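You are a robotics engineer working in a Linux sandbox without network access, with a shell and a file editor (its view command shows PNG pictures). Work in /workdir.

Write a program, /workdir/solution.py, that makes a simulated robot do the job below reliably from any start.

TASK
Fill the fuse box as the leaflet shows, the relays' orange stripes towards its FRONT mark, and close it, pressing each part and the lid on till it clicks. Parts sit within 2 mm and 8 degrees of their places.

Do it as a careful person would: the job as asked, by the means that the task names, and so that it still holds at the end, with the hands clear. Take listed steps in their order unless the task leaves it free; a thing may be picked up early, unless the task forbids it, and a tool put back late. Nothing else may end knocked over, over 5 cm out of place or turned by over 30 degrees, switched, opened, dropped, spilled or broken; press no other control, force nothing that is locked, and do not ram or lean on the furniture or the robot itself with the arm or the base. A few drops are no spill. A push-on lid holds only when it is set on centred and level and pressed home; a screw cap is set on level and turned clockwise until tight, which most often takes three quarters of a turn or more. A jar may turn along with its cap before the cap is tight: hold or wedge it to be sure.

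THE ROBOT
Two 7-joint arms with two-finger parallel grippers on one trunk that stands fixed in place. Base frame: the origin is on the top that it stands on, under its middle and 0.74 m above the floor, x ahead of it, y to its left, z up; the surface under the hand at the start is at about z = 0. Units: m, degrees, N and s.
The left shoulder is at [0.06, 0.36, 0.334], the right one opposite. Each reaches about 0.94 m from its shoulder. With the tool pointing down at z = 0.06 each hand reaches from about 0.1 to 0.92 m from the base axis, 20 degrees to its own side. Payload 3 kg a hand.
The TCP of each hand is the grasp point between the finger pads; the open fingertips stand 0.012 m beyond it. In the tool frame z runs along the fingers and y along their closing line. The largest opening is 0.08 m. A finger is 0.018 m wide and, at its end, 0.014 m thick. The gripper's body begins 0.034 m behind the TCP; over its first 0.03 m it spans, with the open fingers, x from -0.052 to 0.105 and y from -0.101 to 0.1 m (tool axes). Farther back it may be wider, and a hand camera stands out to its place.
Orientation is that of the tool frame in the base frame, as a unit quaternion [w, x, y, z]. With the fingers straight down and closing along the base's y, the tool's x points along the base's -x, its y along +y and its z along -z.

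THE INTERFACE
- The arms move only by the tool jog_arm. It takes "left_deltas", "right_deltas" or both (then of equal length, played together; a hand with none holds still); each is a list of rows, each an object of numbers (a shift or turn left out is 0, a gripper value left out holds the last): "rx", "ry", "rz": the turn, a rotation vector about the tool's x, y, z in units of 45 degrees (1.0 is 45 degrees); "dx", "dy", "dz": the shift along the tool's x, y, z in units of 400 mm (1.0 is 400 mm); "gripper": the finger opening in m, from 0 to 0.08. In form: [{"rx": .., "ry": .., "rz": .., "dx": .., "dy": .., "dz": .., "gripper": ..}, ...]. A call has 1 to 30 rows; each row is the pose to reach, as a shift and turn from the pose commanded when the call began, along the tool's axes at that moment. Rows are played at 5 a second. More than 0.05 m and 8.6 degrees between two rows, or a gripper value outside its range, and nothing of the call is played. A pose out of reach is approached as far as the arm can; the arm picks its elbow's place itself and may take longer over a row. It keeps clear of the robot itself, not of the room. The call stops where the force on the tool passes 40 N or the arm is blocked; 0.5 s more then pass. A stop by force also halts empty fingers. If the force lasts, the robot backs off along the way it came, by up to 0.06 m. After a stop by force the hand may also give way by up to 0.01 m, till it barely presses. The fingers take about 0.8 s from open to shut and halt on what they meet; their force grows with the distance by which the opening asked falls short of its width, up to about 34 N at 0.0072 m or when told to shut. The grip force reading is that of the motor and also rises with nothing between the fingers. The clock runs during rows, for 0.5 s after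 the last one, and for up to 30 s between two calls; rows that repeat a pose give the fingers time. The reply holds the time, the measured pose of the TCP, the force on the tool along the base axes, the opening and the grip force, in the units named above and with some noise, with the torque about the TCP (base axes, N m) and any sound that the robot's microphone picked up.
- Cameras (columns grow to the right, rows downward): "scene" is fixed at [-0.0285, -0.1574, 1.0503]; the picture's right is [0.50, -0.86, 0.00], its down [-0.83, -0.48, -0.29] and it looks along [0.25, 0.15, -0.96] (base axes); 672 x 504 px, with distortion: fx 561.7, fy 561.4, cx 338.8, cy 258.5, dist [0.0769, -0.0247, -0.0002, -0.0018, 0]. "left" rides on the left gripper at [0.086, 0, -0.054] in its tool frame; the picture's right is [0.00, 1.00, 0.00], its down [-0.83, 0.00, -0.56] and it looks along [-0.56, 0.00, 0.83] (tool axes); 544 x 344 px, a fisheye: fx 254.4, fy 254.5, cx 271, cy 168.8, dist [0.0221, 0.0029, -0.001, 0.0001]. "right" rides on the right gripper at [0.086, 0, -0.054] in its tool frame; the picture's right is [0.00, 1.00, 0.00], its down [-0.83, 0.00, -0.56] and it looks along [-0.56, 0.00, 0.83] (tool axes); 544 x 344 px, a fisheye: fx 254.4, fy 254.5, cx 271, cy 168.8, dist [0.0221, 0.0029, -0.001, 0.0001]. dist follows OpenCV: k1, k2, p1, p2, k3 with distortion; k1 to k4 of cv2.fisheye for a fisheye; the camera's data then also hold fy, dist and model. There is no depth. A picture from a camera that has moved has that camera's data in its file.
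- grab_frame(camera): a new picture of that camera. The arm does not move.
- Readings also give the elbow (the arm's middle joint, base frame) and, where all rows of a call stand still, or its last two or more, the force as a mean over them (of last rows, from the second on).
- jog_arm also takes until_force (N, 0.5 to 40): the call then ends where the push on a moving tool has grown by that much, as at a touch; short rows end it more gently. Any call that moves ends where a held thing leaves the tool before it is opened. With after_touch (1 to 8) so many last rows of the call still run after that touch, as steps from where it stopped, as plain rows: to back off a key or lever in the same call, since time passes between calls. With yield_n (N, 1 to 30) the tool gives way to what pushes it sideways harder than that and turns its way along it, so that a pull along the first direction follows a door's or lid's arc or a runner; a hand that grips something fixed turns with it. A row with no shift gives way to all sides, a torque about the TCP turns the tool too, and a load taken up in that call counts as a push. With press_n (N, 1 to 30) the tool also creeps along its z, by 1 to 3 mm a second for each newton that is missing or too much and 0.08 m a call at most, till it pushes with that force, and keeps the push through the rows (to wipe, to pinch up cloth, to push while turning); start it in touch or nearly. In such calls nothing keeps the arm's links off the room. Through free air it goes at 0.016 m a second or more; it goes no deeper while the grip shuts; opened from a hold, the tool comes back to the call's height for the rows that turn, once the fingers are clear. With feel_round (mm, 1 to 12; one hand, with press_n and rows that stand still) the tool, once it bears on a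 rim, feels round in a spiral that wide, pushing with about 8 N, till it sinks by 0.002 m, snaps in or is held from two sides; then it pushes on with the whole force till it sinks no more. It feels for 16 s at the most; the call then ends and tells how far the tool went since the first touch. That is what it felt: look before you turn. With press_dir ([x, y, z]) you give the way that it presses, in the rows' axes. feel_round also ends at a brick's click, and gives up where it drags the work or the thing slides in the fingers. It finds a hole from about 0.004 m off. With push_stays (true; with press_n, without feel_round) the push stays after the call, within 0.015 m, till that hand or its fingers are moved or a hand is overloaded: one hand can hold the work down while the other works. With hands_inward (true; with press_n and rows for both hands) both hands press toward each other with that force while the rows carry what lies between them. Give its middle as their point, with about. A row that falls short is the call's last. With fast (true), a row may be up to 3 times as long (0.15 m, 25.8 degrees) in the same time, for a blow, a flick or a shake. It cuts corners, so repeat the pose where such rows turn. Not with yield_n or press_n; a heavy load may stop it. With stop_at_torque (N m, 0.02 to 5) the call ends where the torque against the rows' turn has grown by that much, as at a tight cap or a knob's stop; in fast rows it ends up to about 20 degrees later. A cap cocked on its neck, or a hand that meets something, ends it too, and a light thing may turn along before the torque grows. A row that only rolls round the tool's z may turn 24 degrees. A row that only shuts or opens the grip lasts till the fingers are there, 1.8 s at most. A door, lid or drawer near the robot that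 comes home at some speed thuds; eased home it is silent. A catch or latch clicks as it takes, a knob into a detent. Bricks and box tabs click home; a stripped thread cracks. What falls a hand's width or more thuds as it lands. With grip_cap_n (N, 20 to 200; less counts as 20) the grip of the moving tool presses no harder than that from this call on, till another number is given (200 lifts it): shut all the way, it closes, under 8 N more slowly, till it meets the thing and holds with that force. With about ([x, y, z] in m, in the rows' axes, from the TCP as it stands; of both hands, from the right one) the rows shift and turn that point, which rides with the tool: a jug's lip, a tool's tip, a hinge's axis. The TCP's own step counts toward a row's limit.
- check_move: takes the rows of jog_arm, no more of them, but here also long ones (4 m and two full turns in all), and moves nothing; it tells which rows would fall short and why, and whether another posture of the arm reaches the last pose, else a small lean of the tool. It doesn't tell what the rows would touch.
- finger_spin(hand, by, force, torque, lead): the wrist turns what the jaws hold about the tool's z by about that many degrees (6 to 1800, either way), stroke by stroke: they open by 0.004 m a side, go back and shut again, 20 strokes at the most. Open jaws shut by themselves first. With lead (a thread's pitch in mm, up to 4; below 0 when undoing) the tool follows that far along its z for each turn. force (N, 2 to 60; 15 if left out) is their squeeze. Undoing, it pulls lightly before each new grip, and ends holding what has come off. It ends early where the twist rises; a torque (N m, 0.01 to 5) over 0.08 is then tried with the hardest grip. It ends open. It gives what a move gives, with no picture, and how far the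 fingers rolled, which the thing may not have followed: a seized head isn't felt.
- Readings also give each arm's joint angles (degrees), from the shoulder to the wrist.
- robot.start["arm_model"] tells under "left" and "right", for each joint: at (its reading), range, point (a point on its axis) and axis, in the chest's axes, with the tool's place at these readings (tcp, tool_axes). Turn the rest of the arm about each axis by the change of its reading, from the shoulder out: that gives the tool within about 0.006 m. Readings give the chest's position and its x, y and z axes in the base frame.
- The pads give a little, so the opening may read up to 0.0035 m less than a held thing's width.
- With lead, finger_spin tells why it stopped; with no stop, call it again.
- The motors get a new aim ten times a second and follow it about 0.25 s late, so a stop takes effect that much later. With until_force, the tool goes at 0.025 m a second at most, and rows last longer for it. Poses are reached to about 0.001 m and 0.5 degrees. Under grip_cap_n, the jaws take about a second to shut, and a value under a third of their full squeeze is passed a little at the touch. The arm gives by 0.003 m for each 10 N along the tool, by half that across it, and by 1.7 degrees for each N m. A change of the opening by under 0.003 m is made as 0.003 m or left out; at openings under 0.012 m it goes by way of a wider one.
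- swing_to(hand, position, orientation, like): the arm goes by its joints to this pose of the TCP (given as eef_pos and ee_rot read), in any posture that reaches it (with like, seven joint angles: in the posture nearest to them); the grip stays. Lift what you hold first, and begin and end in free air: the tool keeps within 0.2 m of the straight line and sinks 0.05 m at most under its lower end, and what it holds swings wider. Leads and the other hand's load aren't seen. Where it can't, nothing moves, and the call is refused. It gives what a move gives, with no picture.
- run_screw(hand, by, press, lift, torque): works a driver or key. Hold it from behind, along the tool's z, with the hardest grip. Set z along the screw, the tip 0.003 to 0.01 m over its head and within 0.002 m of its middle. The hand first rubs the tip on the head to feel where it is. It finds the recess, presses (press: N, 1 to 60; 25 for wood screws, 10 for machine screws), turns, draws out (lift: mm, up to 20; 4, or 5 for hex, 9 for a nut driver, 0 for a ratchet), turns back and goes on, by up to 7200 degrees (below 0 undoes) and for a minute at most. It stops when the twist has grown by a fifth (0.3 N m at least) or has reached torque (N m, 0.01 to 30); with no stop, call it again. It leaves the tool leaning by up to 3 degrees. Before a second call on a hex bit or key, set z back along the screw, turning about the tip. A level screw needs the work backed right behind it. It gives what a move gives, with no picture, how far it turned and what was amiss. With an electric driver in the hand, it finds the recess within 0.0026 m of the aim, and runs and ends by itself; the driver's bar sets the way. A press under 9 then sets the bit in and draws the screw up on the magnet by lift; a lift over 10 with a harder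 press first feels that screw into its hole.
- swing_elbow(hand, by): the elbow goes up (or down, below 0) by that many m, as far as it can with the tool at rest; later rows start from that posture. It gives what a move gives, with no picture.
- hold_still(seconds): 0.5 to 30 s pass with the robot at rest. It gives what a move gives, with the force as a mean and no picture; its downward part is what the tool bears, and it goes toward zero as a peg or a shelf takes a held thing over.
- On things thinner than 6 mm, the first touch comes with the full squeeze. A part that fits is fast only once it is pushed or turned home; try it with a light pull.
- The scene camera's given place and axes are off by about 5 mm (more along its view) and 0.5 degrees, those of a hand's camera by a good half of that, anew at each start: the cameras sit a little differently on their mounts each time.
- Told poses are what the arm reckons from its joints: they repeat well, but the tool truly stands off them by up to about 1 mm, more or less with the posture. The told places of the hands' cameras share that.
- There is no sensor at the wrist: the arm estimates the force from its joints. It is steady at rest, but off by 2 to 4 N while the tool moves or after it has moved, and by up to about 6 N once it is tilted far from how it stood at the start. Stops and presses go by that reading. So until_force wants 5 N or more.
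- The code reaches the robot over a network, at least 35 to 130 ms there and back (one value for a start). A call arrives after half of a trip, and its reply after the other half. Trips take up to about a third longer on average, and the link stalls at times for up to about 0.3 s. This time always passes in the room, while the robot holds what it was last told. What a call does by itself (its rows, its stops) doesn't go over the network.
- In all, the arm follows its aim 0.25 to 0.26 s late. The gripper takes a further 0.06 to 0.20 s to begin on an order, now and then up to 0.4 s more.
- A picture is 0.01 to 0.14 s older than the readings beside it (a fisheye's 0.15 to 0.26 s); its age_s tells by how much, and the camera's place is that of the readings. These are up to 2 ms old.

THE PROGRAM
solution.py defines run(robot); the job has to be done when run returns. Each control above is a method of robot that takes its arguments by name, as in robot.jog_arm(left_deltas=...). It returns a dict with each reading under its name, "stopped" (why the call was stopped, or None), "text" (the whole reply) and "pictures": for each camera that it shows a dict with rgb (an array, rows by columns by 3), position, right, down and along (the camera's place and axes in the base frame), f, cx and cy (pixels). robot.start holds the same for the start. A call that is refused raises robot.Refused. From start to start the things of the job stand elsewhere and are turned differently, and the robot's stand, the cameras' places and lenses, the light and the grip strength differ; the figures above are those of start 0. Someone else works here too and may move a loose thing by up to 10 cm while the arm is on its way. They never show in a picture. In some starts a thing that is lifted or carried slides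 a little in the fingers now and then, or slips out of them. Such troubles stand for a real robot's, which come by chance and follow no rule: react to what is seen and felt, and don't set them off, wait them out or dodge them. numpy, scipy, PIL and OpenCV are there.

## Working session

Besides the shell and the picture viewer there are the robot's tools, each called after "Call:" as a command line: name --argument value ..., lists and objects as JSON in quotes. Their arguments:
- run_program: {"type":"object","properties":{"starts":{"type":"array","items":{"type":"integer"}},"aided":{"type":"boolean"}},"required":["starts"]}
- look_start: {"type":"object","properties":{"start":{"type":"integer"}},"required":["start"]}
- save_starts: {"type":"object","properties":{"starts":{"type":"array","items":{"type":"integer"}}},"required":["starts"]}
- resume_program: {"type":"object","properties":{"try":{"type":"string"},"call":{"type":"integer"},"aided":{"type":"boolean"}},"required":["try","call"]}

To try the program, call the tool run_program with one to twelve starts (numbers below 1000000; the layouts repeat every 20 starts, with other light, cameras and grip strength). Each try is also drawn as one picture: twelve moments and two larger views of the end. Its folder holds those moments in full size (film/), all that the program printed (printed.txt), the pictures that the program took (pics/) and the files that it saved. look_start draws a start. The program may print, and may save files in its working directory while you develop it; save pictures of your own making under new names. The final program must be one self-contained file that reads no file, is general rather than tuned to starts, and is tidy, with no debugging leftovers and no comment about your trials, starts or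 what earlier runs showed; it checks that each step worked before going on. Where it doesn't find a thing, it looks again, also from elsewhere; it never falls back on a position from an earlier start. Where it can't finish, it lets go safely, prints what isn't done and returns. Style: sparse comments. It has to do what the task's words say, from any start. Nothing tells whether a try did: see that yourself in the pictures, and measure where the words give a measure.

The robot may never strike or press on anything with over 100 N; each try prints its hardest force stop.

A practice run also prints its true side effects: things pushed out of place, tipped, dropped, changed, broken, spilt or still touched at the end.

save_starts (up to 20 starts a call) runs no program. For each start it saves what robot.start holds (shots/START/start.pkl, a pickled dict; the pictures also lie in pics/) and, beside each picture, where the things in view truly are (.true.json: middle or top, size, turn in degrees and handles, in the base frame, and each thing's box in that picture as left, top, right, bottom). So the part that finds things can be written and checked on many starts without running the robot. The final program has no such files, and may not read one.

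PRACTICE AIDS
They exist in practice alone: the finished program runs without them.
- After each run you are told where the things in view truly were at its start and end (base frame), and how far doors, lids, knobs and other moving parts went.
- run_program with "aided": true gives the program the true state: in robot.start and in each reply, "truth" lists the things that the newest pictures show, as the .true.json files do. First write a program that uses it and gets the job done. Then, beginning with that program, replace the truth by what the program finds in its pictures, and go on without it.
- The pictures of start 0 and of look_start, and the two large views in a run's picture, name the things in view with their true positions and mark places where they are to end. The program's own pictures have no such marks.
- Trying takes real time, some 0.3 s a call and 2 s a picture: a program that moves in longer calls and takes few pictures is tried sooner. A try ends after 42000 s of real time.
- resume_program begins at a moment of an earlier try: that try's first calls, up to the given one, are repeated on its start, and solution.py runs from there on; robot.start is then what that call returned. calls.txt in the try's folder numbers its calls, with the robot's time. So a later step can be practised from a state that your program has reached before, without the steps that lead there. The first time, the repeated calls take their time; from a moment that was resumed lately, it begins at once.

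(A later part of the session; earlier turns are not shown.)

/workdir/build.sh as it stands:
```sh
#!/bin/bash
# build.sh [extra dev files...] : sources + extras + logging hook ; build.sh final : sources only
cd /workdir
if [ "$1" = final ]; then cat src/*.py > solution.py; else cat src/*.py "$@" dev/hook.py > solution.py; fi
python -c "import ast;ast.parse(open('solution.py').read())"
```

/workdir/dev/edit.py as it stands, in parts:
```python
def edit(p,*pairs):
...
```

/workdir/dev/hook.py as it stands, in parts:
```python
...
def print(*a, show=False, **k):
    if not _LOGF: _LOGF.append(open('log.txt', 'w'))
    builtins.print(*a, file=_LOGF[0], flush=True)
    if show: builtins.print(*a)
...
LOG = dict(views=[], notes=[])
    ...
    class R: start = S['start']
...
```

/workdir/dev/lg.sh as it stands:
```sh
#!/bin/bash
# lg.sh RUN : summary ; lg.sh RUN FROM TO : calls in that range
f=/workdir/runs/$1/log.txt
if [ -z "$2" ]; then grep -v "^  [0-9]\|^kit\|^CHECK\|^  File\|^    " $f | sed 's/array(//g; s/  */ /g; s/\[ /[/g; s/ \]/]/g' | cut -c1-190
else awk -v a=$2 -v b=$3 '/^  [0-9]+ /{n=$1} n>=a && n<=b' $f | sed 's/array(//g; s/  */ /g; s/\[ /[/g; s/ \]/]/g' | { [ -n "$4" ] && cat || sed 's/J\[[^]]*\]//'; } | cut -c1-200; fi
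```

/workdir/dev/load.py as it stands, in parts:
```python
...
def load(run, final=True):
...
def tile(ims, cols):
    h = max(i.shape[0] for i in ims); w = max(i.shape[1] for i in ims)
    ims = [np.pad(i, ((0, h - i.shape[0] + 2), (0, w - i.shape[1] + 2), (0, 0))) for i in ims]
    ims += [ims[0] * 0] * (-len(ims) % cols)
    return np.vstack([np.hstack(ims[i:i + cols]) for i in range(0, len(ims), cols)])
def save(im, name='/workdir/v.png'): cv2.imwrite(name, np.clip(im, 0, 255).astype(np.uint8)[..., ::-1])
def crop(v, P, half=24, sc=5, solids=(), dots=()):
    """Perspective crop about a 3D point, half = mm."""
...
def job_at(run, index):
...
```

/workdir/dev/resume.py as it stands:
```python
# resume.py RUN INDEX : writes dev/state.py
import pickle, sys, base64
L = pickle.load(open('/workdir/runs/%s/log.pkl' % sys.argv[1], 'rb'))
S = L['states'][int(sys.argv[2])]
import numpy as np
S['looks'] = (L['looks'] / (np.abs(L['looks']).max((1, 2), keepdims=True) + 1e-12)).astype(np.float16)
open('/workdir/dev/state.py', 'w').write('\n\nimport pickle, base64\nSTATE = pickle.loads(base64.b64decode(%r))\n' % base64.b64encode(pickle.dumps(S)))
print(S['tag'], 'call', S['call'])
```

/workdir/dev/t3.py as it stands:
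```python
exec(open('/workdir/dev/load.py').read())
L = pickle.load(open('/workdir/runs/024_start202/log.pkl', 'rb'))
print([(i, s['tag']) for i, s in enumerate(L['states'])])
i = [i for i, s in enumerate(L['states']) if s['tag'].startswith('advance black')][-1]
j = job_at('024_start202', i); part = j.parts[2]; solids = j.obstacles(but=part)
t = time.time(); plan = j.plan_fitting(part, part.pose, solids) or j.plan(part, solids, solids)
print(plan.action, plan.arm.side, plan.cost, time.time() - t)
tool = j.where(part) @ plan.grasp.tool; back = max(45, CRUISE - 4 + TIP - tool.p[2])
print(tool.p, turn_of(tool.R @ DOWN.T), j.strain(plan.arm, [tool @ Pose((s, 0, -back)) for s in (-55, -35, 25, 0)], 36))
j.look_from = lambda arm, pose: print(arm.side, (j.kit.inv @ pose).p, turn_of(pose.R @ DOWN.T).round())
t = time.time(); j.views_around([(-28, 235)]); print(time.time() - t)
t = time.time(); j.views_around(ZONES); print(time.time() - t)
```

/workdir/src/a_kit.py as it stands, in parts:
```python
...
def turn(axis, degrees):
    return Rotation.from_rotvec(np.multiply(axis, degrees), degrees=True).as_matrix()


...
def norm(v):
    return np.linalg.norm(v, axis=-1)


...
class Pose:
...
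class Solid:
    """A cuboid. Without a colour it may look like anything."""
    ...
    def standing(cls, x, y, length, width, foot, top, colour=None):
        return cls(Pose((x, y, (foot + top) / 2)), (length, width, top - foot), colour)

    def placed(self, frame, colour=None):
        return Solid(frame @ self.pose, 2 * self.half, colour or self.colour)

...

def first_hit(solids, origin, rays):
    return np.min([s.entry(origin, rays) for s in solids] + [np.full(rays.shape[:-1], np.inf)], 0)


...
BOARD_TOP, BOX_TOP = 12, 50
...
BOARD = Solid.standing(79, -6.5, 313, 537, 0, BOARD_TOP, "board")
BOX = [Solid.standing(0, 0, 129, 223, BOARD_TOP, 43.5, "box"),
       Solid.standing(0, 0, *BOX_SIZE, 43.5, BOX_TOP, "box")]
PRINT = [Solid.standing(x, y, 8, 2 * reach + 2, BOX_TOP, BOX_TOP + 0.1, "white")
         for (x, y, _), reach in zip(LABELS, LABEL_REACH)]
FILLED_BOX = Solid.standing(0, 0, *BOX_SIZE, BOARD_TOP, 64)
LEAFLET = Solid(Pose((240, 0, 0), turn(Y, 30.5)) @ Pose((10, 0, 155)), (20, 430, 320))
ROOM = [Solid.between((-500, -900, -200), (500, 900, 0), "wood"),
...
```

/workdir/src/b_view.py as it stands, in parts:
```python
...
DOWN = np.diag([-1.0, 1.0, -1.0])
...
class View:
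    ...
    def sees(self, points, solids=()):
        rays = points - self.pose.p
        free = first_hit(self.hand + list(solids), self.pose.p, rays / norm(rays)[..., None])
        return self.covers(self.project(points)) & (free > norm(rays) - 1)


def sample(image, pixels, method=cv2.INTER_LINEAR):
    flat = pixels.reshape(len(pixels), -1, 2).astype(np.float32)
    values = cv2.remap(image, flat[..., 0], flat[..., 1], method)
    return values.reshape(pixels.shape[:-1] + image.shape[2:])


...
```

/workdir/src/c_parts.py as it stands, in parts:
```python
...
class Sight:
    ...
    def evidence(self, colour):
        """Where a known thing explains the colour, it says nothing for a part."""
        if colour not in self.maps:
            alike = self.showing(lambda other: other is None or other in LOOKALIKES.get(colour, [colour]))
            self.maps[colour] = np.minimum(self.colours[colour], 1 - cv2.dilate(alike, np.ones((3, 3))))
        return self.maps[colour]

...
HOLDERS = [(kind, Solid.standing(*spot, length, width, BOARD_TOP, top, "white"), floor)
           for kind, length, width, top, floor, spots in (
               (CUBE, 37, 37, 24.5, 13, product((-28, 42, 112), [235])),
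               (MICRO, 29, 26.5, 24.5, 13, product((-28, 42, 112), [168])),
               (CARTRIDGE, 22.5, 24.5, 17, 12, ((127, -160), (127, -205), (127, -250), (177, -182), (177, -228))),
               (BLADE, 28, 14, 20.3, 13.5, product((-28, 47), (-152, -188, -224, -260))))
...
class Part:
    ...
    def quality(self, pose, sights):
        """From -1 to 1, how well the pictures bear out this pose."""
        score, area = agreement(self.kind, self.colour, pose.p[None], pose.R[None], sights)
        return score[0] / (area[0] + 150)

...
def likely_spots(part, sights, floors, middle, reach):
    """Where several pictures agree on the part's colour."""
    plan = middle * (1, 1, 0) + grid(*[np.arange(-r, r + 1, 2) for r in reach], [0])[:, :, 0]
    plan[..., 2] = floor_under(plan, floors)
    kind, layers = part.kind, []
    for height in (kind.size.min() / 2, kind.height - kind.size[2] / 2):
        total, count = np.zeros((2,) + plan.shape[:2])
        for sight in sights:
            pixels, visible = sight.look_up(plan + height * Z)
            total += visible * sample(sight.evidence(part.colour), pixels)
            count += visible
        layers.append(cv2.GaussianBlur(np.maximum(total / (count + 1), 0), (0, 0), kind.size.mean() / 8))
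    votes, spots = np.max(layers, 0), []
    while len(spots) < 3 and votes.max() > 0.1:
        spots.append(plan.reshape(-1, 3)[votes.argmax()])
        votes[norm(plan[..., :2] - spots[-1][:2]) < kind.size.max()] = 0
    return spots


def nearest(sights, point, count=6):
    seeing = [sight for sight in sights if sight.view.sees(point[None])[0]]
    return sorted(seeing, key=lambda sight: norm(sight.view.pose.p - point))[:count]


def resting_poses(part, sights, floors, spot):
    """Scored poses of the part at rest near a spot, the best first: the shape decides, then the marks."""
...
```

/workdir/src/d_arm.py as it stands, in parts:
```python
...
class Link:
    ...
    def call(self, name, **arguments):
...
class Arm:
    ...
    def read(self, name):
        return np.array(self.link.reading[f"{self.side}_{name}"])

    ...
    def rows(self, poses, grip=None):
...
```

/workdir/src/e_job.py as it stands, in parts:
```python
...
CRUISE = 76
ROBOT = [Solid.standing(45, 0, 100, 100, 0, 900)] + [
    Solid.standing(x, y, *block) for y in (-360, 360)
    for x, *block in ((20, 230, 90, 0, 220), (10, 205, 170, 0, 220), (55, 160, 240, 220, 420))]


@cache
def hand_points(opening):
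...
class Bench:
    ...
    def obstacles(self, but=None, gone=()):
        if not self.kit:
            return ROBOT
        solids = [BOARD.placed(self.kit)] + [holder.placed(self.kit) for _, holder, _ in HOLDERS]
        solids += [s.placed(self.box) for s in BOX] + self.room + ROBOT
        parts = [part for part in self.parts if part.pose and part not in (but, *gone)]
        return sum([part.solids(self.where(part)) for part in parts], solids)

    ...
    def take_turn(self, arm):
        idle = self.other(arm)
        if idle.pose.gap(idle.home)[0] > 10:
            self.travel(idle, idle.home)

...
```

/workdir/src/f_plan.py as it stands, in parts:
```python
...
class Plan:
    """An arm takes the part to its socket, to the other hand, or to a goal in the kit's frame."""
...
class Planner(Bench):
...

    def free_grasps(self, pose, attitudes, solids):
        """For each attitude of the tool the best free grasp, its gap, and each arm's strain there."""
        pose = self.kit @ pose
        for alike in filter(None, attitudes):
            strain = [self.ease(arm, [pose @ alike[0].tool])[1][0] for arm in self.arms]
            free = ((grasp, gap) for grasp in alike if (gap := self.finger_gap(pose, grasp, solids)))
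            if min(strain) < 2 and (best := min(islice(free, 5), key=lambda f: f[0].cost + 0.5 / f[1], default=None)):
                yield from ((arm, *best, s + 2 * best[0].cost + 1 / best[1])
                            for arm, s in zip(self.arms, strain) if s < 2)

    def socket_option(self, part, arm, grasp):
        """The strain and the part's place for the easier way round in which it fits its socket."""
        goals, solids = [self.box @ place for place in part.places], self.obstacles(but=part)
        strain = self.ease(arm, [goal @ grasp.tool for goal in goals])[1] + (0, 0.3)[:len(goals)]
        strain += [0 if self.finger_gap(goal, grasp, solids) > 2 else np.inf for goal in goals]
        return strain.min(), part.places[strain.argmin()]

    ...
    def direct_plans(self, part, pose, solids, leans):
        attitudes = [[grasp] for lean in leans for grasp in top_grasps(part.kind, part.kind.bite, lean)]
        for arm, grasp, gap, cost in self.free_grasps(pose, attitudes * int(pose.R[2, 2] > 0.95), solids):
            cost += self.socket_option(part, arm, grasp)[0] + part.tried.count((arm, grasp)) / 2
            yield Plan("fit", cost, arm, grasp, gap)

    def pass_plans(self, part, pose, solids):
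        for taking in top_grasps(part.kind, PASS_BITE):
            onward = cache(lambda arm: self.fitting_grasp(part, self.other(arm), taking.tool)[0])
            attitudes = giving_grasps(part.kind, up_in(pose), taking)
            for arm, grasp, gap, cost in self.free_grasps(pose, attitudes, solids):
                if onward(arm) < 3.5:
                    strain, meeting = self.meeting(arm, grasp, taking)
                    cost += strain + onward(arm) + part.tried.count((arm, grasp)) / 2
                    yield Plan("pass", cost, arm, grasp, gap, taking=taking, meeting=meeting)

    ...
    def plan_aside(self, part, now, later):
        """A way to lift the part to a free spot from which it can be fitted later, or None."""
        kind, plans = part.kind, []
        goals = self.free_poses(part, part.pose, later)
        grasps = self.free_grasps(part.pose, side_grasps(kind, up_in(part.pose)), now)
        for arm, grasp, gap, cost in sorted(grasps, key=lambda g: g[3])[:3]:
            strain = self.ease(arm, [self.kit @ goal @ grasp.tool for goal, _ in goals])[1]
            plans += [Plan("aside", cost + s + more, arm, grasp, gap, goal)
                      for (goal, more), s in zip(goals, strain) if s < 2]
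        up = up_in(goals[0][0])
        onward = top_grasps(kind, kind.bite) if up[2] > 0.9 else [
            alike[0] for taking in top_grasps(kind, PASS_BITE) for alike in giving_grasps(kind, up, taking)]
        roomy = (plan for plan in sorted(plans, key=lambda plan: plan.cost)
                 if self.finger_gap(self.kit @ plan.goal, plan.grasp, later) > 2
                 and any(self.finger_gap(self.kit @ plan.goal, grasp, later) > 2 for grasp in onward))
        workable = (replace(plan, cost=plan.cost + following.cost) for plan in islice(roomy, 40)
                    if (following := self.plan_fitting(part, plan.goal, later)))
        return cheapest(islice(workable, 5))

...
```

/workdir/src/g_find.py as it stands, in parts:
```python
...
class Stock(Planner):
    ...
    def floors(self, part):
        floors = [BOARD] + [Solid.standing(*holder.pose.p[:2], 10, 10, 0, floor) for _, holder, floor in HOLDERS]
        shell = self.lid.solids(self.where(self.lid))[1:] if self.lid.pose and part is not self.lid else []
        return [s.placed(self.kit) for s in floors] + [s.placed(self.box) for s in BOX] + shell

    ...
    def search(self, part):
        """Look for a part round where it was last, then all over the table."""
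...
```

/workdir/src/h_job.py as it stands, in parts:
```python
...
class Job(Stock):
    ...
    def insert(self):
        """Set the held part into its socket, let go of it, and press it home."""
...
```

View /workdir/runs/025_start315/film/00_0s.png

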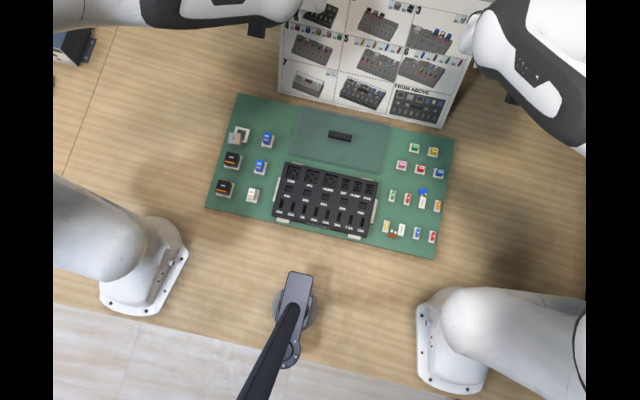

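```bash
cd /workdir && dev/lg.sh 025_start317 424 432 | cut -c1-130; echo; dev/lg.sh 025_start302 120 124 J | cut -c1-180;  dev/lg.sh 025_start302 200 207 J | cut -c1-180; grep "^find" runs/025_start315/log.txt | head -4 | sed 's/array//g; s/  */ /g'
```

```text
 424 725s l jog9 p[218.6 33.3 70.1] r[0.1 0.3 0.1] F[-1 2 8] w3.8  
offer (0, 0) 6.1
 425 726s l jog6 p[218.4 33.4 66.9] r[-0.2 0. 0.] F[0 2 20] w3.8  
pressed 2.9 False
 426 729s l jog7 p[218.6 33.4 82.9] r[-0.3 0.5 0.] F[0 -1 -4] w13.6  
 427 730s l jog2 p[218.6 33.4 82.8] r[-0.3 0.5 0.] F[0 -1 -3] w0.0  
 428 731s l jog2 p[218.5 33.3 81.4] r[-0.3 0.5 0.] F[0 0 -2] w0.0  
 429 733s l jog8 p[218.5 33.3 72.5] r[-0.3 0.5 0.] F[-3 0 8] w0.0  
 430 734s l jog6 p[218.3 33.4 70.] r[-0.5 0.1 0.1] F[0 -1 -3] w4.6  stopped in row 4 (left hand): the force on the tool passed its
RESULT red blade fuse left f2.3 t-0.2* e-0.2 HOME
 431 735s l jog2 p[219.2 31.1 93.5] r[-0.6 0.1 0.1] F[-1 0 -4] w0.0  
 432 736s l jog2 p[218.7 33.4 83.7] r[-0.1 0.3 0.1] F[-1 -2 -3] w0.0  
CHECK 27 advance blue blade fuse call 432
PLAN blue blade fuse fit left 1.0

 120 271s l jog17 p[289.6 -134.2 118.4] r[0.2 -0.2 -179.8] F[2 1 0] w79.6 J[46 20 19 128 -12 33 -106] 
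 121 view 25
measure red blade fuse q0.82 rough [-0.4 -0.6 -0.2] [-0.9 0.3 -0.9] fine [-0.3 -0.5 -0.7] [0. -0.5 -0.1]
CHECK 3 advance black cube relay call 121
PLAN black cube relay fit right 0.9
 123 290s l jog30 p[533.2 361.7 428.] r[-0.1 -0.1 0.1] F[-1 0 0] w79.6 J[8 -16 -8 122 -2 74 2] 
 124 291s l jog2 p[535. 359.2 430.] r[-0.1 -0.1 0.] F[0 1 0] w79.6 J[8 -16 -7 121 -2 74 2] 
 check right hand would fall short: row 14 (row 14: the arm would meet the robot's body; short by 0.028 m and 3.0 degrees; no clear postu
 check right hand would fall short: row 14 (row 14: the arm would meet the robot's body; short by 0.026 m and 2.0 degrees; no clear postu
SETBACK no free way for the right hand
 200 429s r jog2 p[248.1 82.8 89.5] r[-0.4 0.3 90.2] F[0 -1 -2] w0.0 J[46 17 19 140 -14 25 -13] 
CHECK 9 advance black cube relay call 200
PLAN black cube relay aside right 1.8
 202 463s r jog17 p[202.9 276.2 88.1] r[-0.4 -0.2 -179.8] F[0 -1 0] w36.0 J[47 43 33 102 -32 45 -84] 
 203 464s r jog2 p[203. 276.1 84.1] r[-0.4 -0.2 -179.9] F[-1 -1 0] w36.0 J[47 44 33 102 -32 45 -83] 
 204 view 37
 205 466s r jog2 p[192.6 275.6 83.9] r[-0.4 -0.2 -179.9] F[1 0 -1] w36.0 J[48 43 33 102 -32 44 -82] 
 206 466s r jog2 p[191.6 275.7 83.8] r[-0.4 -0.2 -179.9] F[1 0 -1] w36.0 J[48 43 33 102 -32 44 -82] 
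SETBACK the right hand fell short
 207 468s r jog5 p[191. 275.9 114.] r[-0.4 -0.2 -179.9] F[0 0 -2] w36.0 J[47 40 35 103 -30 47 -83] 
find grey cube relay 12 [3081] (([ 257.65, -239.33, 19.23]), ([-0.19, -0.97, 0.15]), ([-0.98, 0.2 , 0.04]))
find brown blade fuse 12 [1072, 146] (([ -51.38, -169.07, 14.5 ]), ([-0.99, 0.17, 0. ]), ([ 0.17, 0.99, -0. ]))
find blue blade fuse 12 [2861] (([ 80.15, -217.59, 14.5 ]), ([0.87, 0.5 , 0. ]), ([-0.5 , 0.87, -0. ]))
```

```bash
cd /workdir && cat > dev/exp5.py <<'EOF'


def run(robot):
    job = Job(robot); R, L = job.arms; out = []
    job.take_turn(R)
    for y, z in ((275, 45), (275, 90), (225, 60), (335, 60), (150, 60)):
        for yaw in (180, 90, -90, 135, 225):
            for lx, ly in ((0, 0), (0, 15), (0, 30), (15, 0), (30, 0)):
                if (y, z) != (275, 45) and (lx or ly): continue
                A = turn(X, lx) @ turn(Y, ly) @ turn(Z, yaw) @ DOWN
                poses = [Pose((330, y, 150), A), Pose((300, y, z), A), Pose((100, y, z), A)]
                t = job.link.call("check_move", right_deltas=R.rows(poses))["text"]
                out.append((y, z, yaw, lx, ly, t))
    LOG['exp'] = out
    for o in out[:2]: print(o, show=True)
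EOF
python dev/resume.py 025_start302 9 && ./build.sh dev/state.py dev/exp5.py
```

```text
advance black cube relay call 200
```

Call:
resume_program --try "025_start302" --call 200 --aided true

```text
start 302: the program ran to its end; ended at 434 s after 45 calls; force stops 0; side effects: none; picture: runs/026_start302/film.png
truly, at the start (base frame, m): black cube relay middle [0.247, 0.275, 0.031], turned -90.0 degrees; grey cube relay middle [0.317, 0.275, 0.031], turned -90.0 degrees; black cube relay middle [0.177, 0.275, 0.031], turned -90.0 degrees; blue micro relay middle [0.317, 0.208, 0.031], turned -90.0 degrees; white micro relay middle [0.177, 0.208, 0.031], turned -90.0 degrees; blue micro relay middle [0.247, 0.208, 0.031], turned -90.0 degrees; green cartridge fuse middle [0.382, -0.142, 0.023], turned -90.0 degrees; pink cartridge fuse middle [0.313, -0.109, 0.018], turned -3.0 degrees; yellow cartridge fuse middle [0.382, -0.188, 0.023], turned -90.0 degrees; blue cartridge fuse middle [0.332, -0.21, 0.023], turned -90.0 degrees; red cartridge fuse middle [0.332, -0.165, 0.023], turned -90.0 degrees; red blade fuse middle [0.271, -0.132, 0.015], turned 136.0 degrees; blue blade fuse middle [0.177, -0.184, 0.023], turned -90.0 degrees; orange blade fuse middle [0.252, -0.22, 0.023], turned -90.0 degrees; yellow blade fuse middle [0.177, -0.112, 0.023], turned -90.0 degrees; red blade fuse middle [0.177, -0.22, 0.023], turned -90.0 degrees
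truly, at the end (base frame, m): black cube relay middle [0.248, 0.126, 0.045], turned -90.0 degrees; grey cube relay middle [0.247, 0.082, 0.045], turned -90.0 degrees; black cube relay middle [0.177, 0.275, 0.031], turned -90.0 degrees; blue micro relay middle [0.317, 0.208, 0.031], turned -90.0 degrees; white micro relay middle [0.177, 0.208, 0.031], turned -90.0 degrees; blue micro relay middle [0.247, 0.208, 0.031], turned -90.0 degrees; green cartridge fuse middle [0.382, -0.142, 0.023], turned -90.0 degrees; pink cartridge fuse middle [0.313, -0.109, 0.018], turned -3.0 degrees; yellow cartridge fuse middle [0.382, -0.188, 0.023], turned -90.0 degrees; blue cartridge fuse middle [0.332, -0.21, 0.023], turned -90.0 degrees; red cartridge fuse middle [0.332, -0.165, 0.023], turned -90.0 degrees; red blade fuse middle [0.287, -0.133, 0.015], turned 170.0 degrees; blue blade fuse middle [0.177, -0.184, 0.023], turned -90.0 degrees; orange blade fuse middle [0.252, -0.22, 0.023], turned -90.0 degrees; yellow blade fuse middle [0.177, -0.112, 0.023], turned -90.0 degrees; red blade fuse middle [0.177, -0.22, 0.023], turned -90.0 degrees
(275, 45, 180, 0, 0, "right hand would fall short: row 3 (row 3: the arm would meet the robot's body; short by 0.093 m and 0.0 degrees; no clear posture reaches the last pose from here)")
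(275, 45, 180, 0, 15, "right hand would fall short: row 3 (row 3: the arm would meet the robot's body; short by 0.078 m and 0.0 degrees; no clear posture reaches the last pose from here)")
real 19 cpu 0 views 0
```

```bash
cd /workdir && python - <<'EOF'
import pickle, re
L = pickle.load(open('runs/026_start302/log.pkl', 'rb'))
for y, z, yaw, lx, ly, t in L['exp']:
    m = re.search(r'row (\d): ([^;]*); short by ([\d.]+) m and ([\d.]+)', t)
    print(y, z, 'yaw', yaw, 'lx', lx, 'ly', ly, m and (m.group(1), m.group(2)[-14:], 100 + int(1000 * float(m.group(3))), m.group(4)))
EOF
```

```text
275 45 yaw 180 lx 0 ly 0 ('3', "e robot's body", 193, '0.0')
275 45 yaw 180 lx 0 ly 15 ('3', "e robot's body", 178, '0.0')
275 45 yaw 180 lx 0 ly 30 ('3', "e robot's body", 163, '0.0')
275 45 yaw 180 lx 15 ly 0 ('3', "e robot's body", 185, '0.0')
275 45 yaw 180 lx 30 ly 0 ('3', "e robot's body", 180, '0.0')
275 45 yaw 90 lx 0 ly 0 ('3', "e robot's body", 239, '0.0')
275 45 yaw 90 lx 0 ly 15 ('3', "e robot's body", 223, '0.0')
275 45 yaw 90 lx 0 ly 30 ('3', "e robot's body", 203, '0.0')
275 45 yaw 90 lx 15 ly 0 ('3', "e robot's body", 225, '0.0')
275 45 yaw 90 lx 30 ly 0 ('3', "e robot's body", 208, '0.0')
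275 45 yaw -90 lx 0 ly 0 ('1', "e robot's body", 113, '11.0')
275 45 yaw -90 lx 0 ly 15 ('1', "e robot's body", 106, '5.0')
275 45 yaw -90 lx 0 ly 30 ('1', ' the shoulder)', 105, '4.0')
275 45 yaw -90 lx 15 ly 0 ('3', ' the other arm', 264, '0.0')
275 45 yaw -90 lx 30 ly 0 ('3', "e robot's body", 209, '0.0')
275 45 yaw 135 lx 0 ly 0 ('3', "e robot's body", 195, '0.0')
275 45 yaw 135 lx 0 ly 15 ('3', "e robot's body", 181, '0.0')
275 45 yaw 135 lx 0 ly 30 ('3', "e robot's body", 166, '0.0')
275 45 yaw 135 lx 15 ly 0 ('3', "e robot's body", 185, '0.0')
275 45 yaw 135 lx 30 ly 0 ('3', "e robot's body", 170, '0.0')
275 45 yaw 225 lx 0 ly 0 ('3', "e robot's body", 243, '0.0')
275 45 yaw 225 lx 0 ly 15 ('3', "e robot's body", 228, '0.0')
275 45 yaw 225 lx 0 ly 30 ('3', "e robot's body", 209, '0.0')
275 45 yaw 225 lx 15 ly 0 ('3', "e robot's body", 239, '0.0')
275 45 yaw 225 lx 30 ly 0 ('3', "e robot's body", 230, '0.0')
275 90 yaw 180 lx 0 ly 0 ('3', "e robot's body", 191, '0.0')
275 90 yaw 90 lx 0 ly 0 ('3', "e robot's body", 239, '0.0')
275 90 yaw -90 lx 0 ly 0 ('1', "e robot's body", 113, '11.0')
275 90 yaw 135 lx 0 ly 0 ('3', "e robot's body", 195, '0.0')
275 90 yaw 225 lx 0 ly 0 ('3', "e robot's body", 243, '0.0')
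225 60 yaw 180 lx 0 ly 0 ('3', "e robot's body", 179, '0.0')
225 60 yaw 90 lx 0 ly 0 ('3', "e robot's body", 141, '0.0')
225 60 yaw -90 lx 0 ly 0 ('1', "e robot's body", 105, '5.0')
225 60 yaw 135 lx 0 ly 0 ('3', "e robot's body", 145, '0.0')
225 60 yaw 225 lx 0 ly 0 ('3', "e robot's body", 215, '0.0')
335 60 yaw 180 lx 0 ly 0 ('3', "e robot's body", 214, '0.0')
335 60 yaw 90 lx 0 ly 0 ('3', "e robot's body", 264, '0.0')
335 60 yaw -90 lx 0 ly 0 ('1', "e robot's body", 124, '16.0')
335 60 yaw 135 lx 0 ly 0 ('3', ' the other arm', 210, '0.0')
335 60 yaw 225 lx 0 ly 0 ('3', "e robot's body", 239, '0.0')
150 60 yaw 180 lx 0 ly 0 None
150 60 yaw 90 lx 0 ly 0 None
150 60 yaw -90 lx 0 ly 0 ('3', "e robot's body", 280, '0.0')
150 60 yaw 135 lx 0 ly 0 None
150 60 yaw 225 lx 0 ly 0 None
```

```bash
cd /workdir && cat > dev/e1.py <<'EOF'
import sys; sys.path.insert(0, '/workdir/dev')
from edit import edit
edit('src/a_kit.py', ('def first_hit(', '''class Post(Solid):
    """An upright cylinder, for keeping clear of."""

    def distance(self, points):
        return norm((points - self.pose.p)[..., :2]) - self.half[0]


def first_hit('''))
edit('src/e_job.py', (('ROBOT = [', '@cache'), '''ROBOT = [Solid.standing(45, 0, 100, 100, 0, 900)] + [
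    solid for y in (-360, 360)
    for solid in (Post.standing(60, y, 202, 202, 0, 420), Solid.standing(55, y, 160, 240, 220, 420))]


'''))
EOF
python dev/e1.py; cat > dev/t1.py <<'EOF'
exec(open('/workdir/dev/load.py').read())
L, vs = load('025_start315')
S = L['states']; j = job_at('025_start315', 1); print([s['tag'] for s in S[:3]])
views = vs[L['first']:L['first'] + 12]; part = j.parts[1]; part.pose = None
sights = j.sights(views, part); floors = j.floors(part); ims = []
for spot in likely_spots(part, sights, floors, j.kit @ (40, 0, 0), (210, 380)):
    near = nearest(sights, spot + 8 * Z); print('spot', j.kit.inv @ spot, len(near))
    for sc, pose in resting_poses(part, near, floors, spot)[:2]:
        P = j.kit.inv @ pose
        print('  %.0f' % sc, 'mid', P @ part.kind.body.pose.p, 'up', P.R[:, 2], P.R[:, 0], 'q %.2f' % part.quality(pose, near))
for s in [sights[i] for i in (1, 5)] + nearest(sights, np.array([346, 231, 30.]))[:1]:
    e = s.evidence('grey'); ims += [s.view.rgb, np.stack([np.clip(-e, 0, 1), np.clip(e, 0, 1), 0 * e], -1) * 255]
save(tile(ims, 2))
EOF
python dev/t1.py
```

```text
['survey', 'search grey cube relay', 'search grey cube relay']
spot [ 249.67 -228.3     0.  ] 6
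  3081 mid [ 260.21 -225.84   18.3 ] up [-0.23 -0.96  0.14] [-0.97  0.23 -0.  ] q 0.77
  2881 mid [ 259.16 -225.67   19.67] up [-0.25 -0.97  0.06] [-0.    0.06  1.  ] q 0.70
spot [ -9.83 118.07  12.  ] 6
  -28 mid [ -6.83 109.98  23.86] up [ 0.99 -0.16  0.  ] [ 0.16  0.99 -0.02] q -0.01
  -379 mid [ -0.71 111.08  25.45] up [-1.   -0.01  0.02] [-0.01  1.   -0.01] q -0.08
spot [ 18.17 118.03  12.  ] 6
  -906 mid [  9.   117.46  23.78] up [-0.73  0.68 -0.01] [-0.68 -0.73  0.01] q -0.12
  -1037 mid [  6.94 117.65  24.19] up [ 0.7   0.71 -0.03] [0.03 0.01 1.  ] q -0.14
```

View /workdir/v.png

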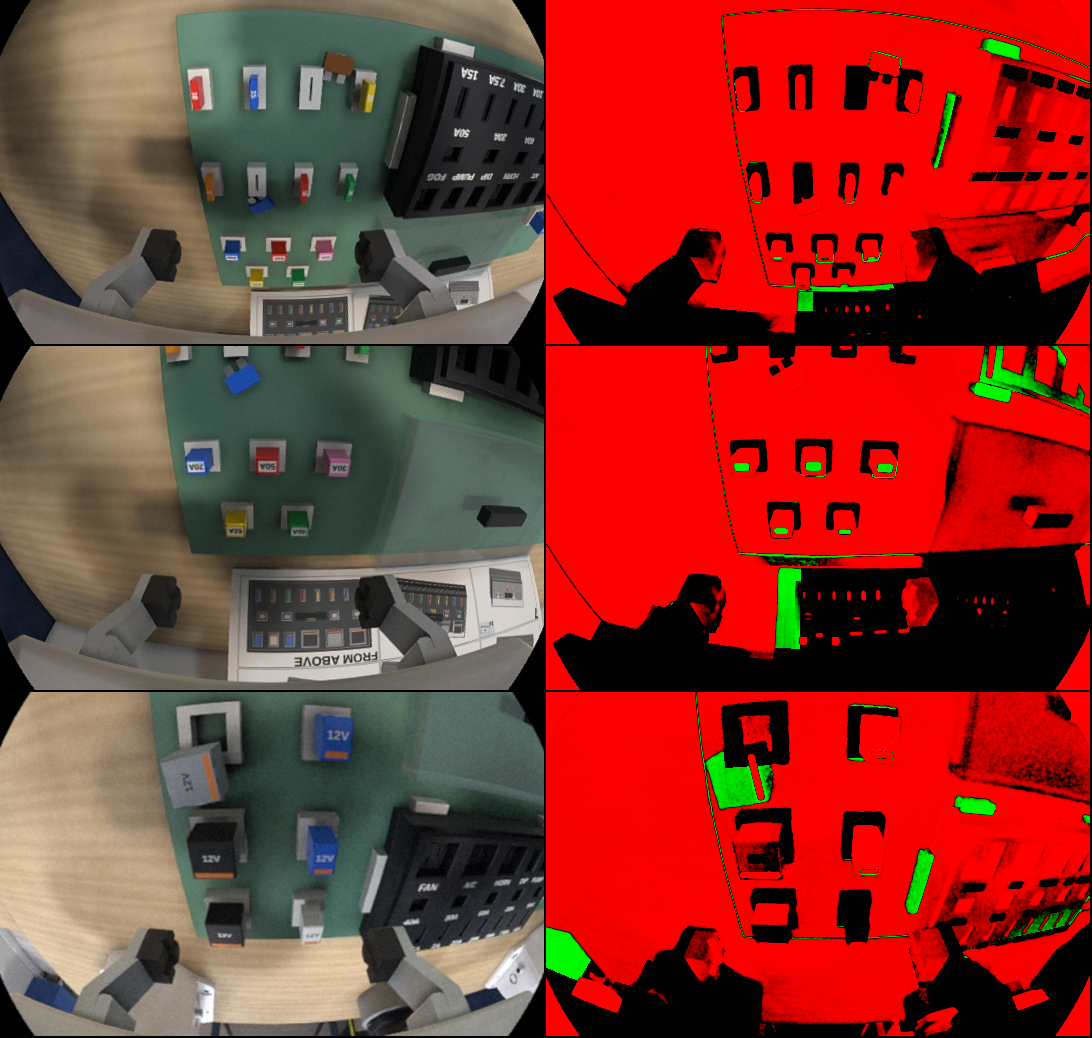

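```bash
cd /workdir && cat > dev/t1.py <<'EOF'
exec(open('/workdir/dev/load.py').read())
L, vs = load('025_start315'); kit = Pose(*L['kit'])
CR = [Solid.standing(0, y, 60, 8, 12, 26) for y in (-117, 117)] + [Solid.standing(x, y, 8, 26, 12, 26) for x in (-70, 70) for y in (-80, 80)]
ims = []
for c in (CR[0], CR[1], CR[2], CR[5]):
    s = c.placed(kit); out = (s.pose.p - kit.p) * (1, 1, 0); out /= norm(out)
    cand = [v for v in vs[:21] if v.sees(s.pose.p[None] + 5 * Z, [b.placed(kit) for b in BOX]).all()]
    for v in sorted(cand, key=lambda v: norm(v.pose.p - s.pose.p))[:3]:
        ims.append(crop(v, s.pose.p, 40, 4, [s]))
save(tile(ims, 3))
EOF
python dev/t1.py
```

```text
(no output)
```

View /workdir/v.png

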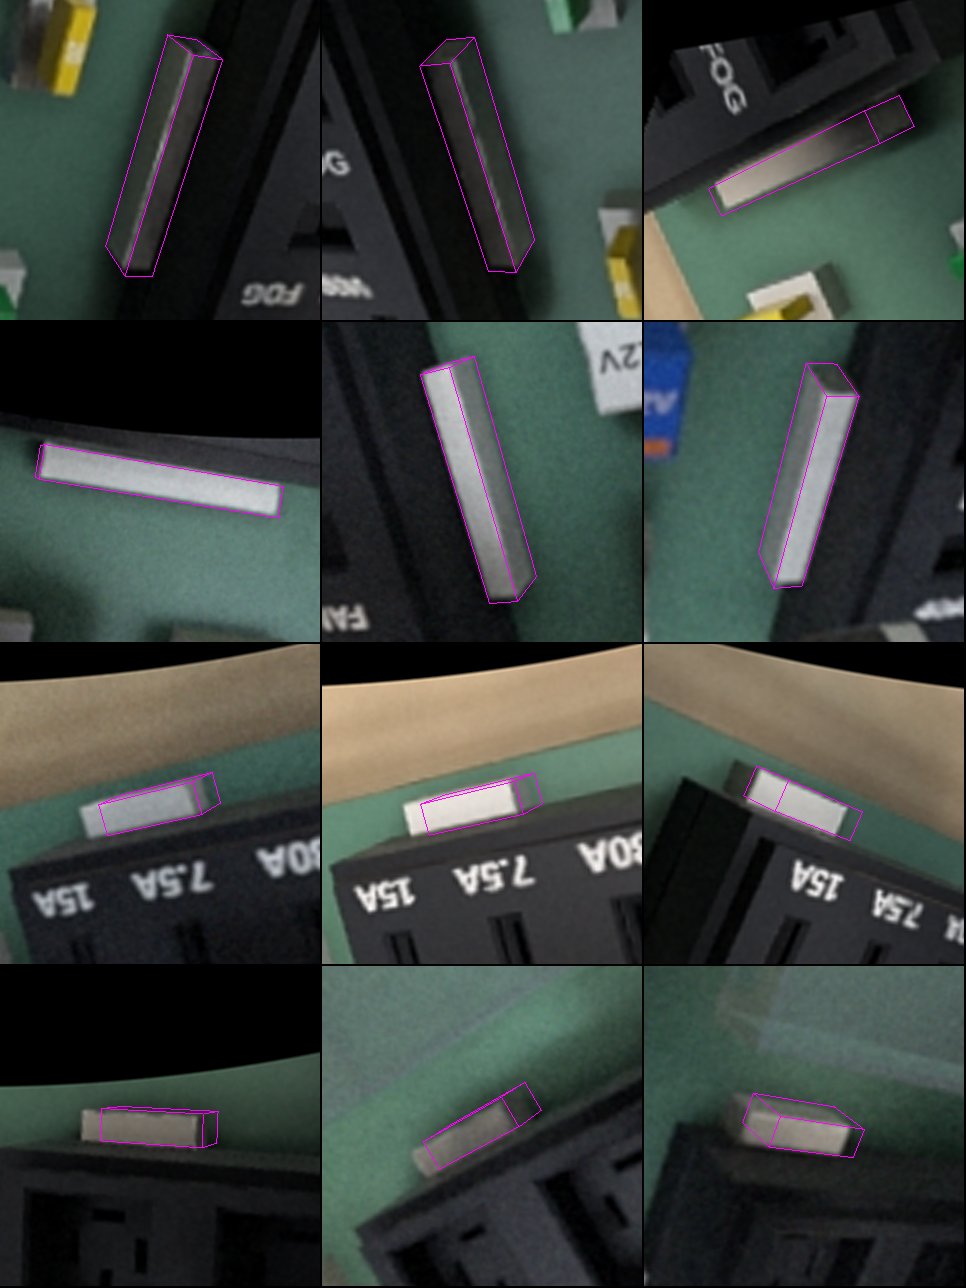

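```bash
cd /workdir && cat > dev/e1.py <<'EOF'
import sys; sys.path.insert(0, '/workdir/dev')
from edit import edit
edit('src/a_kit.py', ('PRINT = [', '''CRADLE = ([Solid.standing(0, y, 60, 8, BOARD_TOP, 26, "white") for y in (-117, 117)]
          + [Solid.standing(x, y, 8, 30, BOARD_TOP, 26, "white") for x in (-70, 70) for y in (-83.5, 83.5)])
PRINT = ['''), ('(20, 430, 320)', '(20, 520, 320)'))
edit('src/e_job.py', ('solids = [BOARD.placed(self.kit)] + [holder.placed(self.kit) for _, holder, _ in HOLDERS]',
  'solids = [s.placed(self.kit) for s in [BOARD] + CRADLE + [holder for _, holder, _ in HOLDERS]]'))
edit('src/c_parts.py', ('''            total += visible * sample(sight.evidence(part.colour), pixels)
            count += visible
''', '''            weight = visible * (200 / norm(plan - sight.view.pose.p)) ** 2
            total += weight * sample(sight.evidence(part.colour), pixels)
            count += weight
'''), ('len(spots) < 3', 'len(spots) < 4'), ('total / (count + 1)', 'total / (count + 0.7)'))
edit('src/f_plan.py', ('''    def free_grasps(self, pose, attitudes, solids):''', '''    def free_grasps(self, part, pose, attitudes, solids):'''),
 ('''                yield from ((arm, *best, s + 2 * best[0].cost + 1 / best[1])
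                            for arm, s in zip(self.arms, strain) if s < 2)''', '''                grasp, gap = best
                yield from ((arm, grasp, gap, s + 2 * grasp.cost + 1 / gap + part.tried.count((arm, grasp)) / 2)
                            for arm, s in zip(self.arms, strain) if s < 2)'''),
 ('the best free grasp, its gap, and each arm\'s strain there.', 'and each arm: the best free grasp, its gap and its cost.'),
 ('self.free_grasps(pose, attitudes * int', 'self.free_grasps(part, pose, attitudes * int'),
 ('''            cost += self.socket_option(part, arm, grasp)[0] + part.tried.count((arm, grasp)) / 2
            yield Plan("fit", cost, arm, grasp, gap)''', '''            yield Plan("fit", cost + self.socket_option(part, arm, grasp)[0], arm, grasp, gap)'''),
 ('self.free_grasps(pose, attitudes, solids)', 'self.free_grasps(part, pose, attitudes, solids)'),
 ('''                    cost += strain + onward(arm) + part.tried.count((arm, grasp)) / 2
                    yield Plan("pass", cost, arm''', '''                    yield Plan("pass", cost + strain + onward(arm), arm'''),
 ('self.free_grasps(part.pose, side', 'self.free_grasps(part, part.pose, side'))
EOF
python dev/e1.py; cat > dev/t1.py <<'EOF'
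exec(open('/workdir/dev/load.py').read())
L, vs = load('025_start315')
S = L['states']; j = job_at('025_start315', 1)
views = vs[L['first']:L['first'] + 12]; part = j.parts[1]; part.pose = None
sights = j.sights(views, part); floors = j.floors(part); ims = []
for spot in likely_spots(part, sights, floors, j.kit @ (40, 0, 0), (210, 380)):
    near = nearest(sights, spot + 8 * Z); print('spot', j.kit.inv @ spot, len(near))
    for sc, pose in resting_poses(part, near, floors, spot)[:2]:
        P = j.kit.inv @ pose
        print('  %.0f' % sc, 'mid', P @ part.kind.body.pose.p, 'up', P.R[:, 2], P.R[:, 0], 'q %.2f' % part.quality(pose, near))
EOF
python dev/t1.py & python dev/t3.py | sed -n 2,3p; wait
```

```text
spot [ 84.36 247.94  12.  ] 4
  4436 mid [ 91.43 240.38  35.38] up [0.   0.01 1.  ] [-0.12  0.99 -0.01] q 0.76
  2838 mid [ 90.97 241.92  34.62] up [ 0.13 -0.98  0.12] [ 0.05 -0.12 -0.99] q 0.51
spot [-15.95  34.08  50.  ] 4
  -121 mid [-8.49 20.26 78.3 ] up [ 0.06  0.32 -0.94] [-0.64 -0.71 -0.29] q -0.23
  -133 mid [-4.52 19.05 80.26] up [ 0.09  0.29 -0.95] [ 0.76 -0.64 -0.13] q -0.24
spot [ 125.77 -160.12   12.  ] 6
  -7464 mid [ 129.64 -160.99   25.17] up [ 0.29 -0.96  0.  ] [-0.03 -0.01 -1.  ] q -0.84
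  -7615 mid [ 127.29 -159.56   25.08] up [ 0.29 -0.96  0.02] [ 0.96  0.29 -0.  ] q -0.84
aside right 2.208486337768808 35.011674880981445
[189.7  275.42  41.29] [ 23.47  -0.04 178.27] [inf inf  0.  0.]
```

```bash
cd /workdir && ./build.sh
```

```text
(no output)
```

Call:
run_program --starts '[322,335,308]' --aided true

```text
start 322: the program ran to its end; ended at 1185 s after 612 calls; force stops 0; side effects: none; picture: runs/027_start322/film.png
truly, at the start (base frame, m): black cube relay middle [0.247, 0.275, 0.031], turned -90.0 degrees; grey cube relay middle [0.317, 0.275, 0.031], turned -90.0 degrees; black cube relay middle [0.177, 0.275, 0.031], turned -90.0 degrees; blue micro relay middle [0.317, 0.208, 0.031], turned -90.0 degrees; white micro relay middle [0.177, 0.208, 0.031], turned -90.0 degrees; blue micro relay middle [0.247, 0.208, 0.031], turned -90.0 degrees; green cartridge fuse middle [0.382, -0.142, 0.023], turned -90.0 degrees; pink cartridge fuse middle [0.313, -0.109, 0.018], turned -3.0 degrees; yellow cartridge fuse middle [0.382, -0.188, 0.023], turned -90.0 degrees; blue cartridge fuse middle [0.332, -0.21, 0.023], turned -90.0 degrees; red cartridge fuse middle [0.332, -0.165, 0.023], turned -90.0 degrees; red blade fuse middle [0.271, -0.132, 0.015], turned 136.0 degrees; blue blade fuse middle [0.177, -0.184, 0.023], turned -90.0 degrees; orange blade fuse middle [0.252, -0.22, 0.023], turned -90.0 degrees; red blade fuse middle [0.177, -0.22, 0.023], turned -90.0 degrees; green blade fuse middle [0.252, -0.112, 0.023], turned -90.0 degrees
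truly, at the end (base frame, m): black cube relay middle [0.248, 0.127, 0.045], turned -90.0 degrees; grey cube relay middle [0.248, 0.083, 0.045], turned -90.0 degrees; black cube relay middle [0.248, 0.039, 0.045], turned -90.0 degrees; blue micro relay middle [0.247, -0.053, 0.045], turned -90.0 degrees; white micro relay middle [0.248, -0.025, 0.045], turned -90.0 degrees; blue micro relay middle [0.248, 0.003, 0.045], turned -90.0 degrees; green cartridge fuse middle [0.207, 0.127, 0.052], turned -90.0 degrees; pink cartridge fuse middle [0.438, 0.14, 0.007], turned 160.0 degrees; yellow cartridge fuse middle [0.382, -0.188, 0.023], turned -90.0 degrees; blue cartridge fuse middle [0.332, -0.21, 0.023], turned -90.0 degrees; red cartridge fuse middle [0.332, -0.165, 0.023], turned -90.0 degrees; red blade fuse middle [0.287, -0.131, 0.015], turned 175.0 degrees; blue blade fuse middle [0.177, -0.184, 0.023], turned -90.0 degrees; orange blade fuse middle [0.252, -0.22, 0.023], turned -90.0 degrees; yellow blade fuse middle [0.177, -0.112, 0.023], turned -90.0 degrees; red blade fuse middle [0.177, -0.22, 0.023], turned -90.0 degrees
SETBACK the right hand was stopped on its way
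SETBACK the left hand was stopped on its way
SETBACK the right hand was stopped on its way
SETBACK the left hand was stopped on its way
SETBACK the right hand was stopped on its way
SETBACK the left hand was stopped on its way
SETBACK the right hand was stopped on its way
SETBACK a part slipped out of the fingers
SETBACK the right hand was stopped on its way
SETBACK the left hand was stopped on its way
Stopped: the pink cartridge fuse could not be fitted (the left hand was stopped on its way). Not fitted: pink cartridge fuse, yellow cartridge fuse, blue cartridge fuse, red cartridge fuse, red blade fuse, blue blade fuse, orange blade fuse, yellow blade fuse, red blade fuse, green blade fuse, brown blade fuse, blue blade fuse, black lid
real 1494 cpu 142 views 95

start 335: the program ran to its end; ended at 1288 s after 758 calls; force stops 6, the hardest at 51 N; side effects: none; picture: runs/027_start335/film.png
truly, at the start (base frame, m): black cube relay middle [0.297, 0.225, 0.031], turned -90.0 degrees; grey cube relay middle [0.347, 0.231, 0.031], turned 8.0 degrees; black cube relay middle [0.227, 0.225, 0.031], turned -90.0 degrees; blue micro relay middle [0.367, 0.158, 0.031], turned -90.0 degrees; white micro relay middle [0.227, 0.158, 0.031], turned -90.0 degrees; blue micro relay middle [0.297, 0.158, 0.031], turned -90.0 degrees; green cartridge fuse middle [0.432, -0.192, 0.023], turned -90.0 degrees; pink cartridge fuse middle [0.382, -0.17, 0.023], turned -90.0 degrees; yellow cartridge fuse middle [0.432, -0.238, 0.023], turned -90.0 degrees; blue cartridge fuse middle [0.382, -0.26, 0.023], turned -90.0 degrees; red cartridge fuse middle [0.382, -0.215, 0.023], turned -90.0 degrees; red blade fuse middle [0.302, -0.198, 0.023], turned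 -90.0 degrees; blue blade fuse middle [0.227, -0.234, 0.023], turned -90.0 degrees; orange blade fuse middle [0.302, -0.27, 0.023], turned -90.0 degrees; yellow blade fuse middle [0.227, -0.162, 0.023], turned -90.0 degrees; red blade fuse middle [0.227, -0.27, 0.023], turned -90.0 degrees
truly, at the end (base frame, m): black cube relay middle [0.297, -0.013, 0.045], turned -90.0 degrees; grey cube relay middle [0.297, 0.031, 0.045], turned -90.0 degrees; black cube relay middle [0.297, 0.075, 0.045], turned -90.0 degrees; blue micro relay middle [0.297, -0.105, 0.045], turned -90.0 degrees; white micro relay middle [0.297, -0.077, 0.045], turned -90.0 degrees; blue micro relay middle [0.297, -0.049, 0.045], turned -90.0 degrees; green cartridge fuse middle [0.256, 0.076, 0.052], turned -90.0 degrees; pink cartridge fuse middle [0.256, 0.033, 0.052], turned -90.0 degrees; yellow cartridge fuse middle [0.256, -0.011, 0.052], turned -90.0 degrees; blue cartridge fuse middle [0.256, -0.054, 0.052], turned -90.0 degrees; red cartridge fuse middle [0.256, -0.097, 0.052], turned -90.0 degrees; red blade fuse middle [0.218, 0.084, 0.049], turned -90.0 degrees; blue blade fuse middle [0.218, 0.057, 0.049], turned -90.0 degrees; orange blade fuse middle [0.218, 0.03, 0.049], turned -90.0 degrees; yellow blade fuse middle [0.218, 0.003, 0.049], turned -90.0 degrees; red blade fuse middle [0.218, -0.024, 0.049], turned -90.0 degrees
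real 2296 cpu 100 views 91

start 308: the program ran to its end; ended at 1331 s after 747 calls; force stops 1, the hardest at 40 N; side effects: none; picture: runs/027_start308/film.png
truly, at the start (base frame, m): black cube relay middle [0.297, 0.225, 0.031], turned -90.0 degrees; grey cube relay middle [0.367, 0.225, 0.031], turned -90.0 degrees; black cube relay middle [0.227, 0.225, 0.031], turned -90.0 degrees; blue micro relay middle [0.367, 0.158, 0.031], turned -90.0 degrees; white micro relay middle [0.227, 0.158, 0.031], turned -90.0 degrees; blue micro relay middle [0.297, 0.158, 0.031], turned -90.0 degrees; green cartridge fuse middle [0.432, -0.192, 0.023], turned -90.0 degrees; pink cartridge fuse middle [0.382, -0.17, 0.023], turned -90.0 degrees; yellow cartridge fuse middle [0.432, -0.238, 0.023], turned -90.0 degrees; blue cartridge fuse middle [0.382, -0.26, 0.023], turned -90.0 degrees; red cartridge fuse middle [0.382, -0.215, 0.023], turned -90.0 degrees; red blade fuse middle [0.302, -0.198, 0.023], turned -90.0 degrees; blue blade fuse middle [0.239, -0.253, 0.015], turned -8.0 degrees; orange blade fuse middle [0.302, -0.27, 0.023], turned -90.0 degrees; yellow blade fuse middle [0.227, -0.162, 0.023], turned -90.0 degrees; red blade fuse middle [0.227, -0.27, 0.023], turned -90.0 degrees
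truly, at the end (base frame, m): black cube relay middle [0.322, 0.283, 0.045], turned -91.0 degrees; grey cube relay middle [0.324, 0.327, 0.045], turned -92.0 degrees; black cube relay middle [0.325, 0.371, 0.045], turned -92.0 degrees; blue micro relay middle [0.319, 0.191, 0.045], turned -92.0 degrees; white micro relay middle [0.32, 0.219, 0.045], turned -92.0 degrees; blue micro relay middle [0.321, 0.247, 0.045], turned -92.0 degrees; green cartridge fuse middle [0.284, 0.373, 0.052], turned -91.0 degrees; pink cartridge fuse middle [0.283, 0.329, 0.052], turned -92.0 degrees; yellow cartridge fuse middle [0.281, 0.286, 0.052], turned -92.0 degrees; blue cartridge fuse middle [0.28, 0.243, 0.052], turned -92.0 degrees; red cartridge fuse middle [0.279, 0.2, 0.052], turned -92.0 degrees; blue blade fuse middle [0.272, 0.056, 0.015], turned -4.0 degrees; orange blade fuse middle [0.364, 0.023, 0.015], turned 171.0 degrees; yellow blade fuse middle [0.247, 0.135, 0.023], turned -91.0 degrees; red blade fuse middle [0.293, 0.026, 0.015], turned 84.0 degrees; green blade fuse middle [0.323, 0.133, 0.023], turned -94.0 degrees
SETBACK the blue blade fuse is not where it was seen
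SETBACK the left hand fell short
SETBACK a part slipped out of the fingers
SETBACK the fingers met something beside the blue blade fuse
SETBACK the fingers met something beside the blue blade fuse
SETBACK the fingers met something beside the blue blade fuse
SETBACK the fingers met something beside the blue blade fuse
SETBACK the fingers met something beside the blue blade fuse
SETBACK the fingers met something beside the blue blade fuse
Stopped: the blue blade fuse could not be fitted (the fingers met something beside the blue blade fuse). Not fitted: blue blade fuse, orange blade fuse, yellow blade fuse, red blade fuse, green blade fuse, brown blade fuse, blue blade fuse, black lid
real 1795 cpu 136 views 131
```

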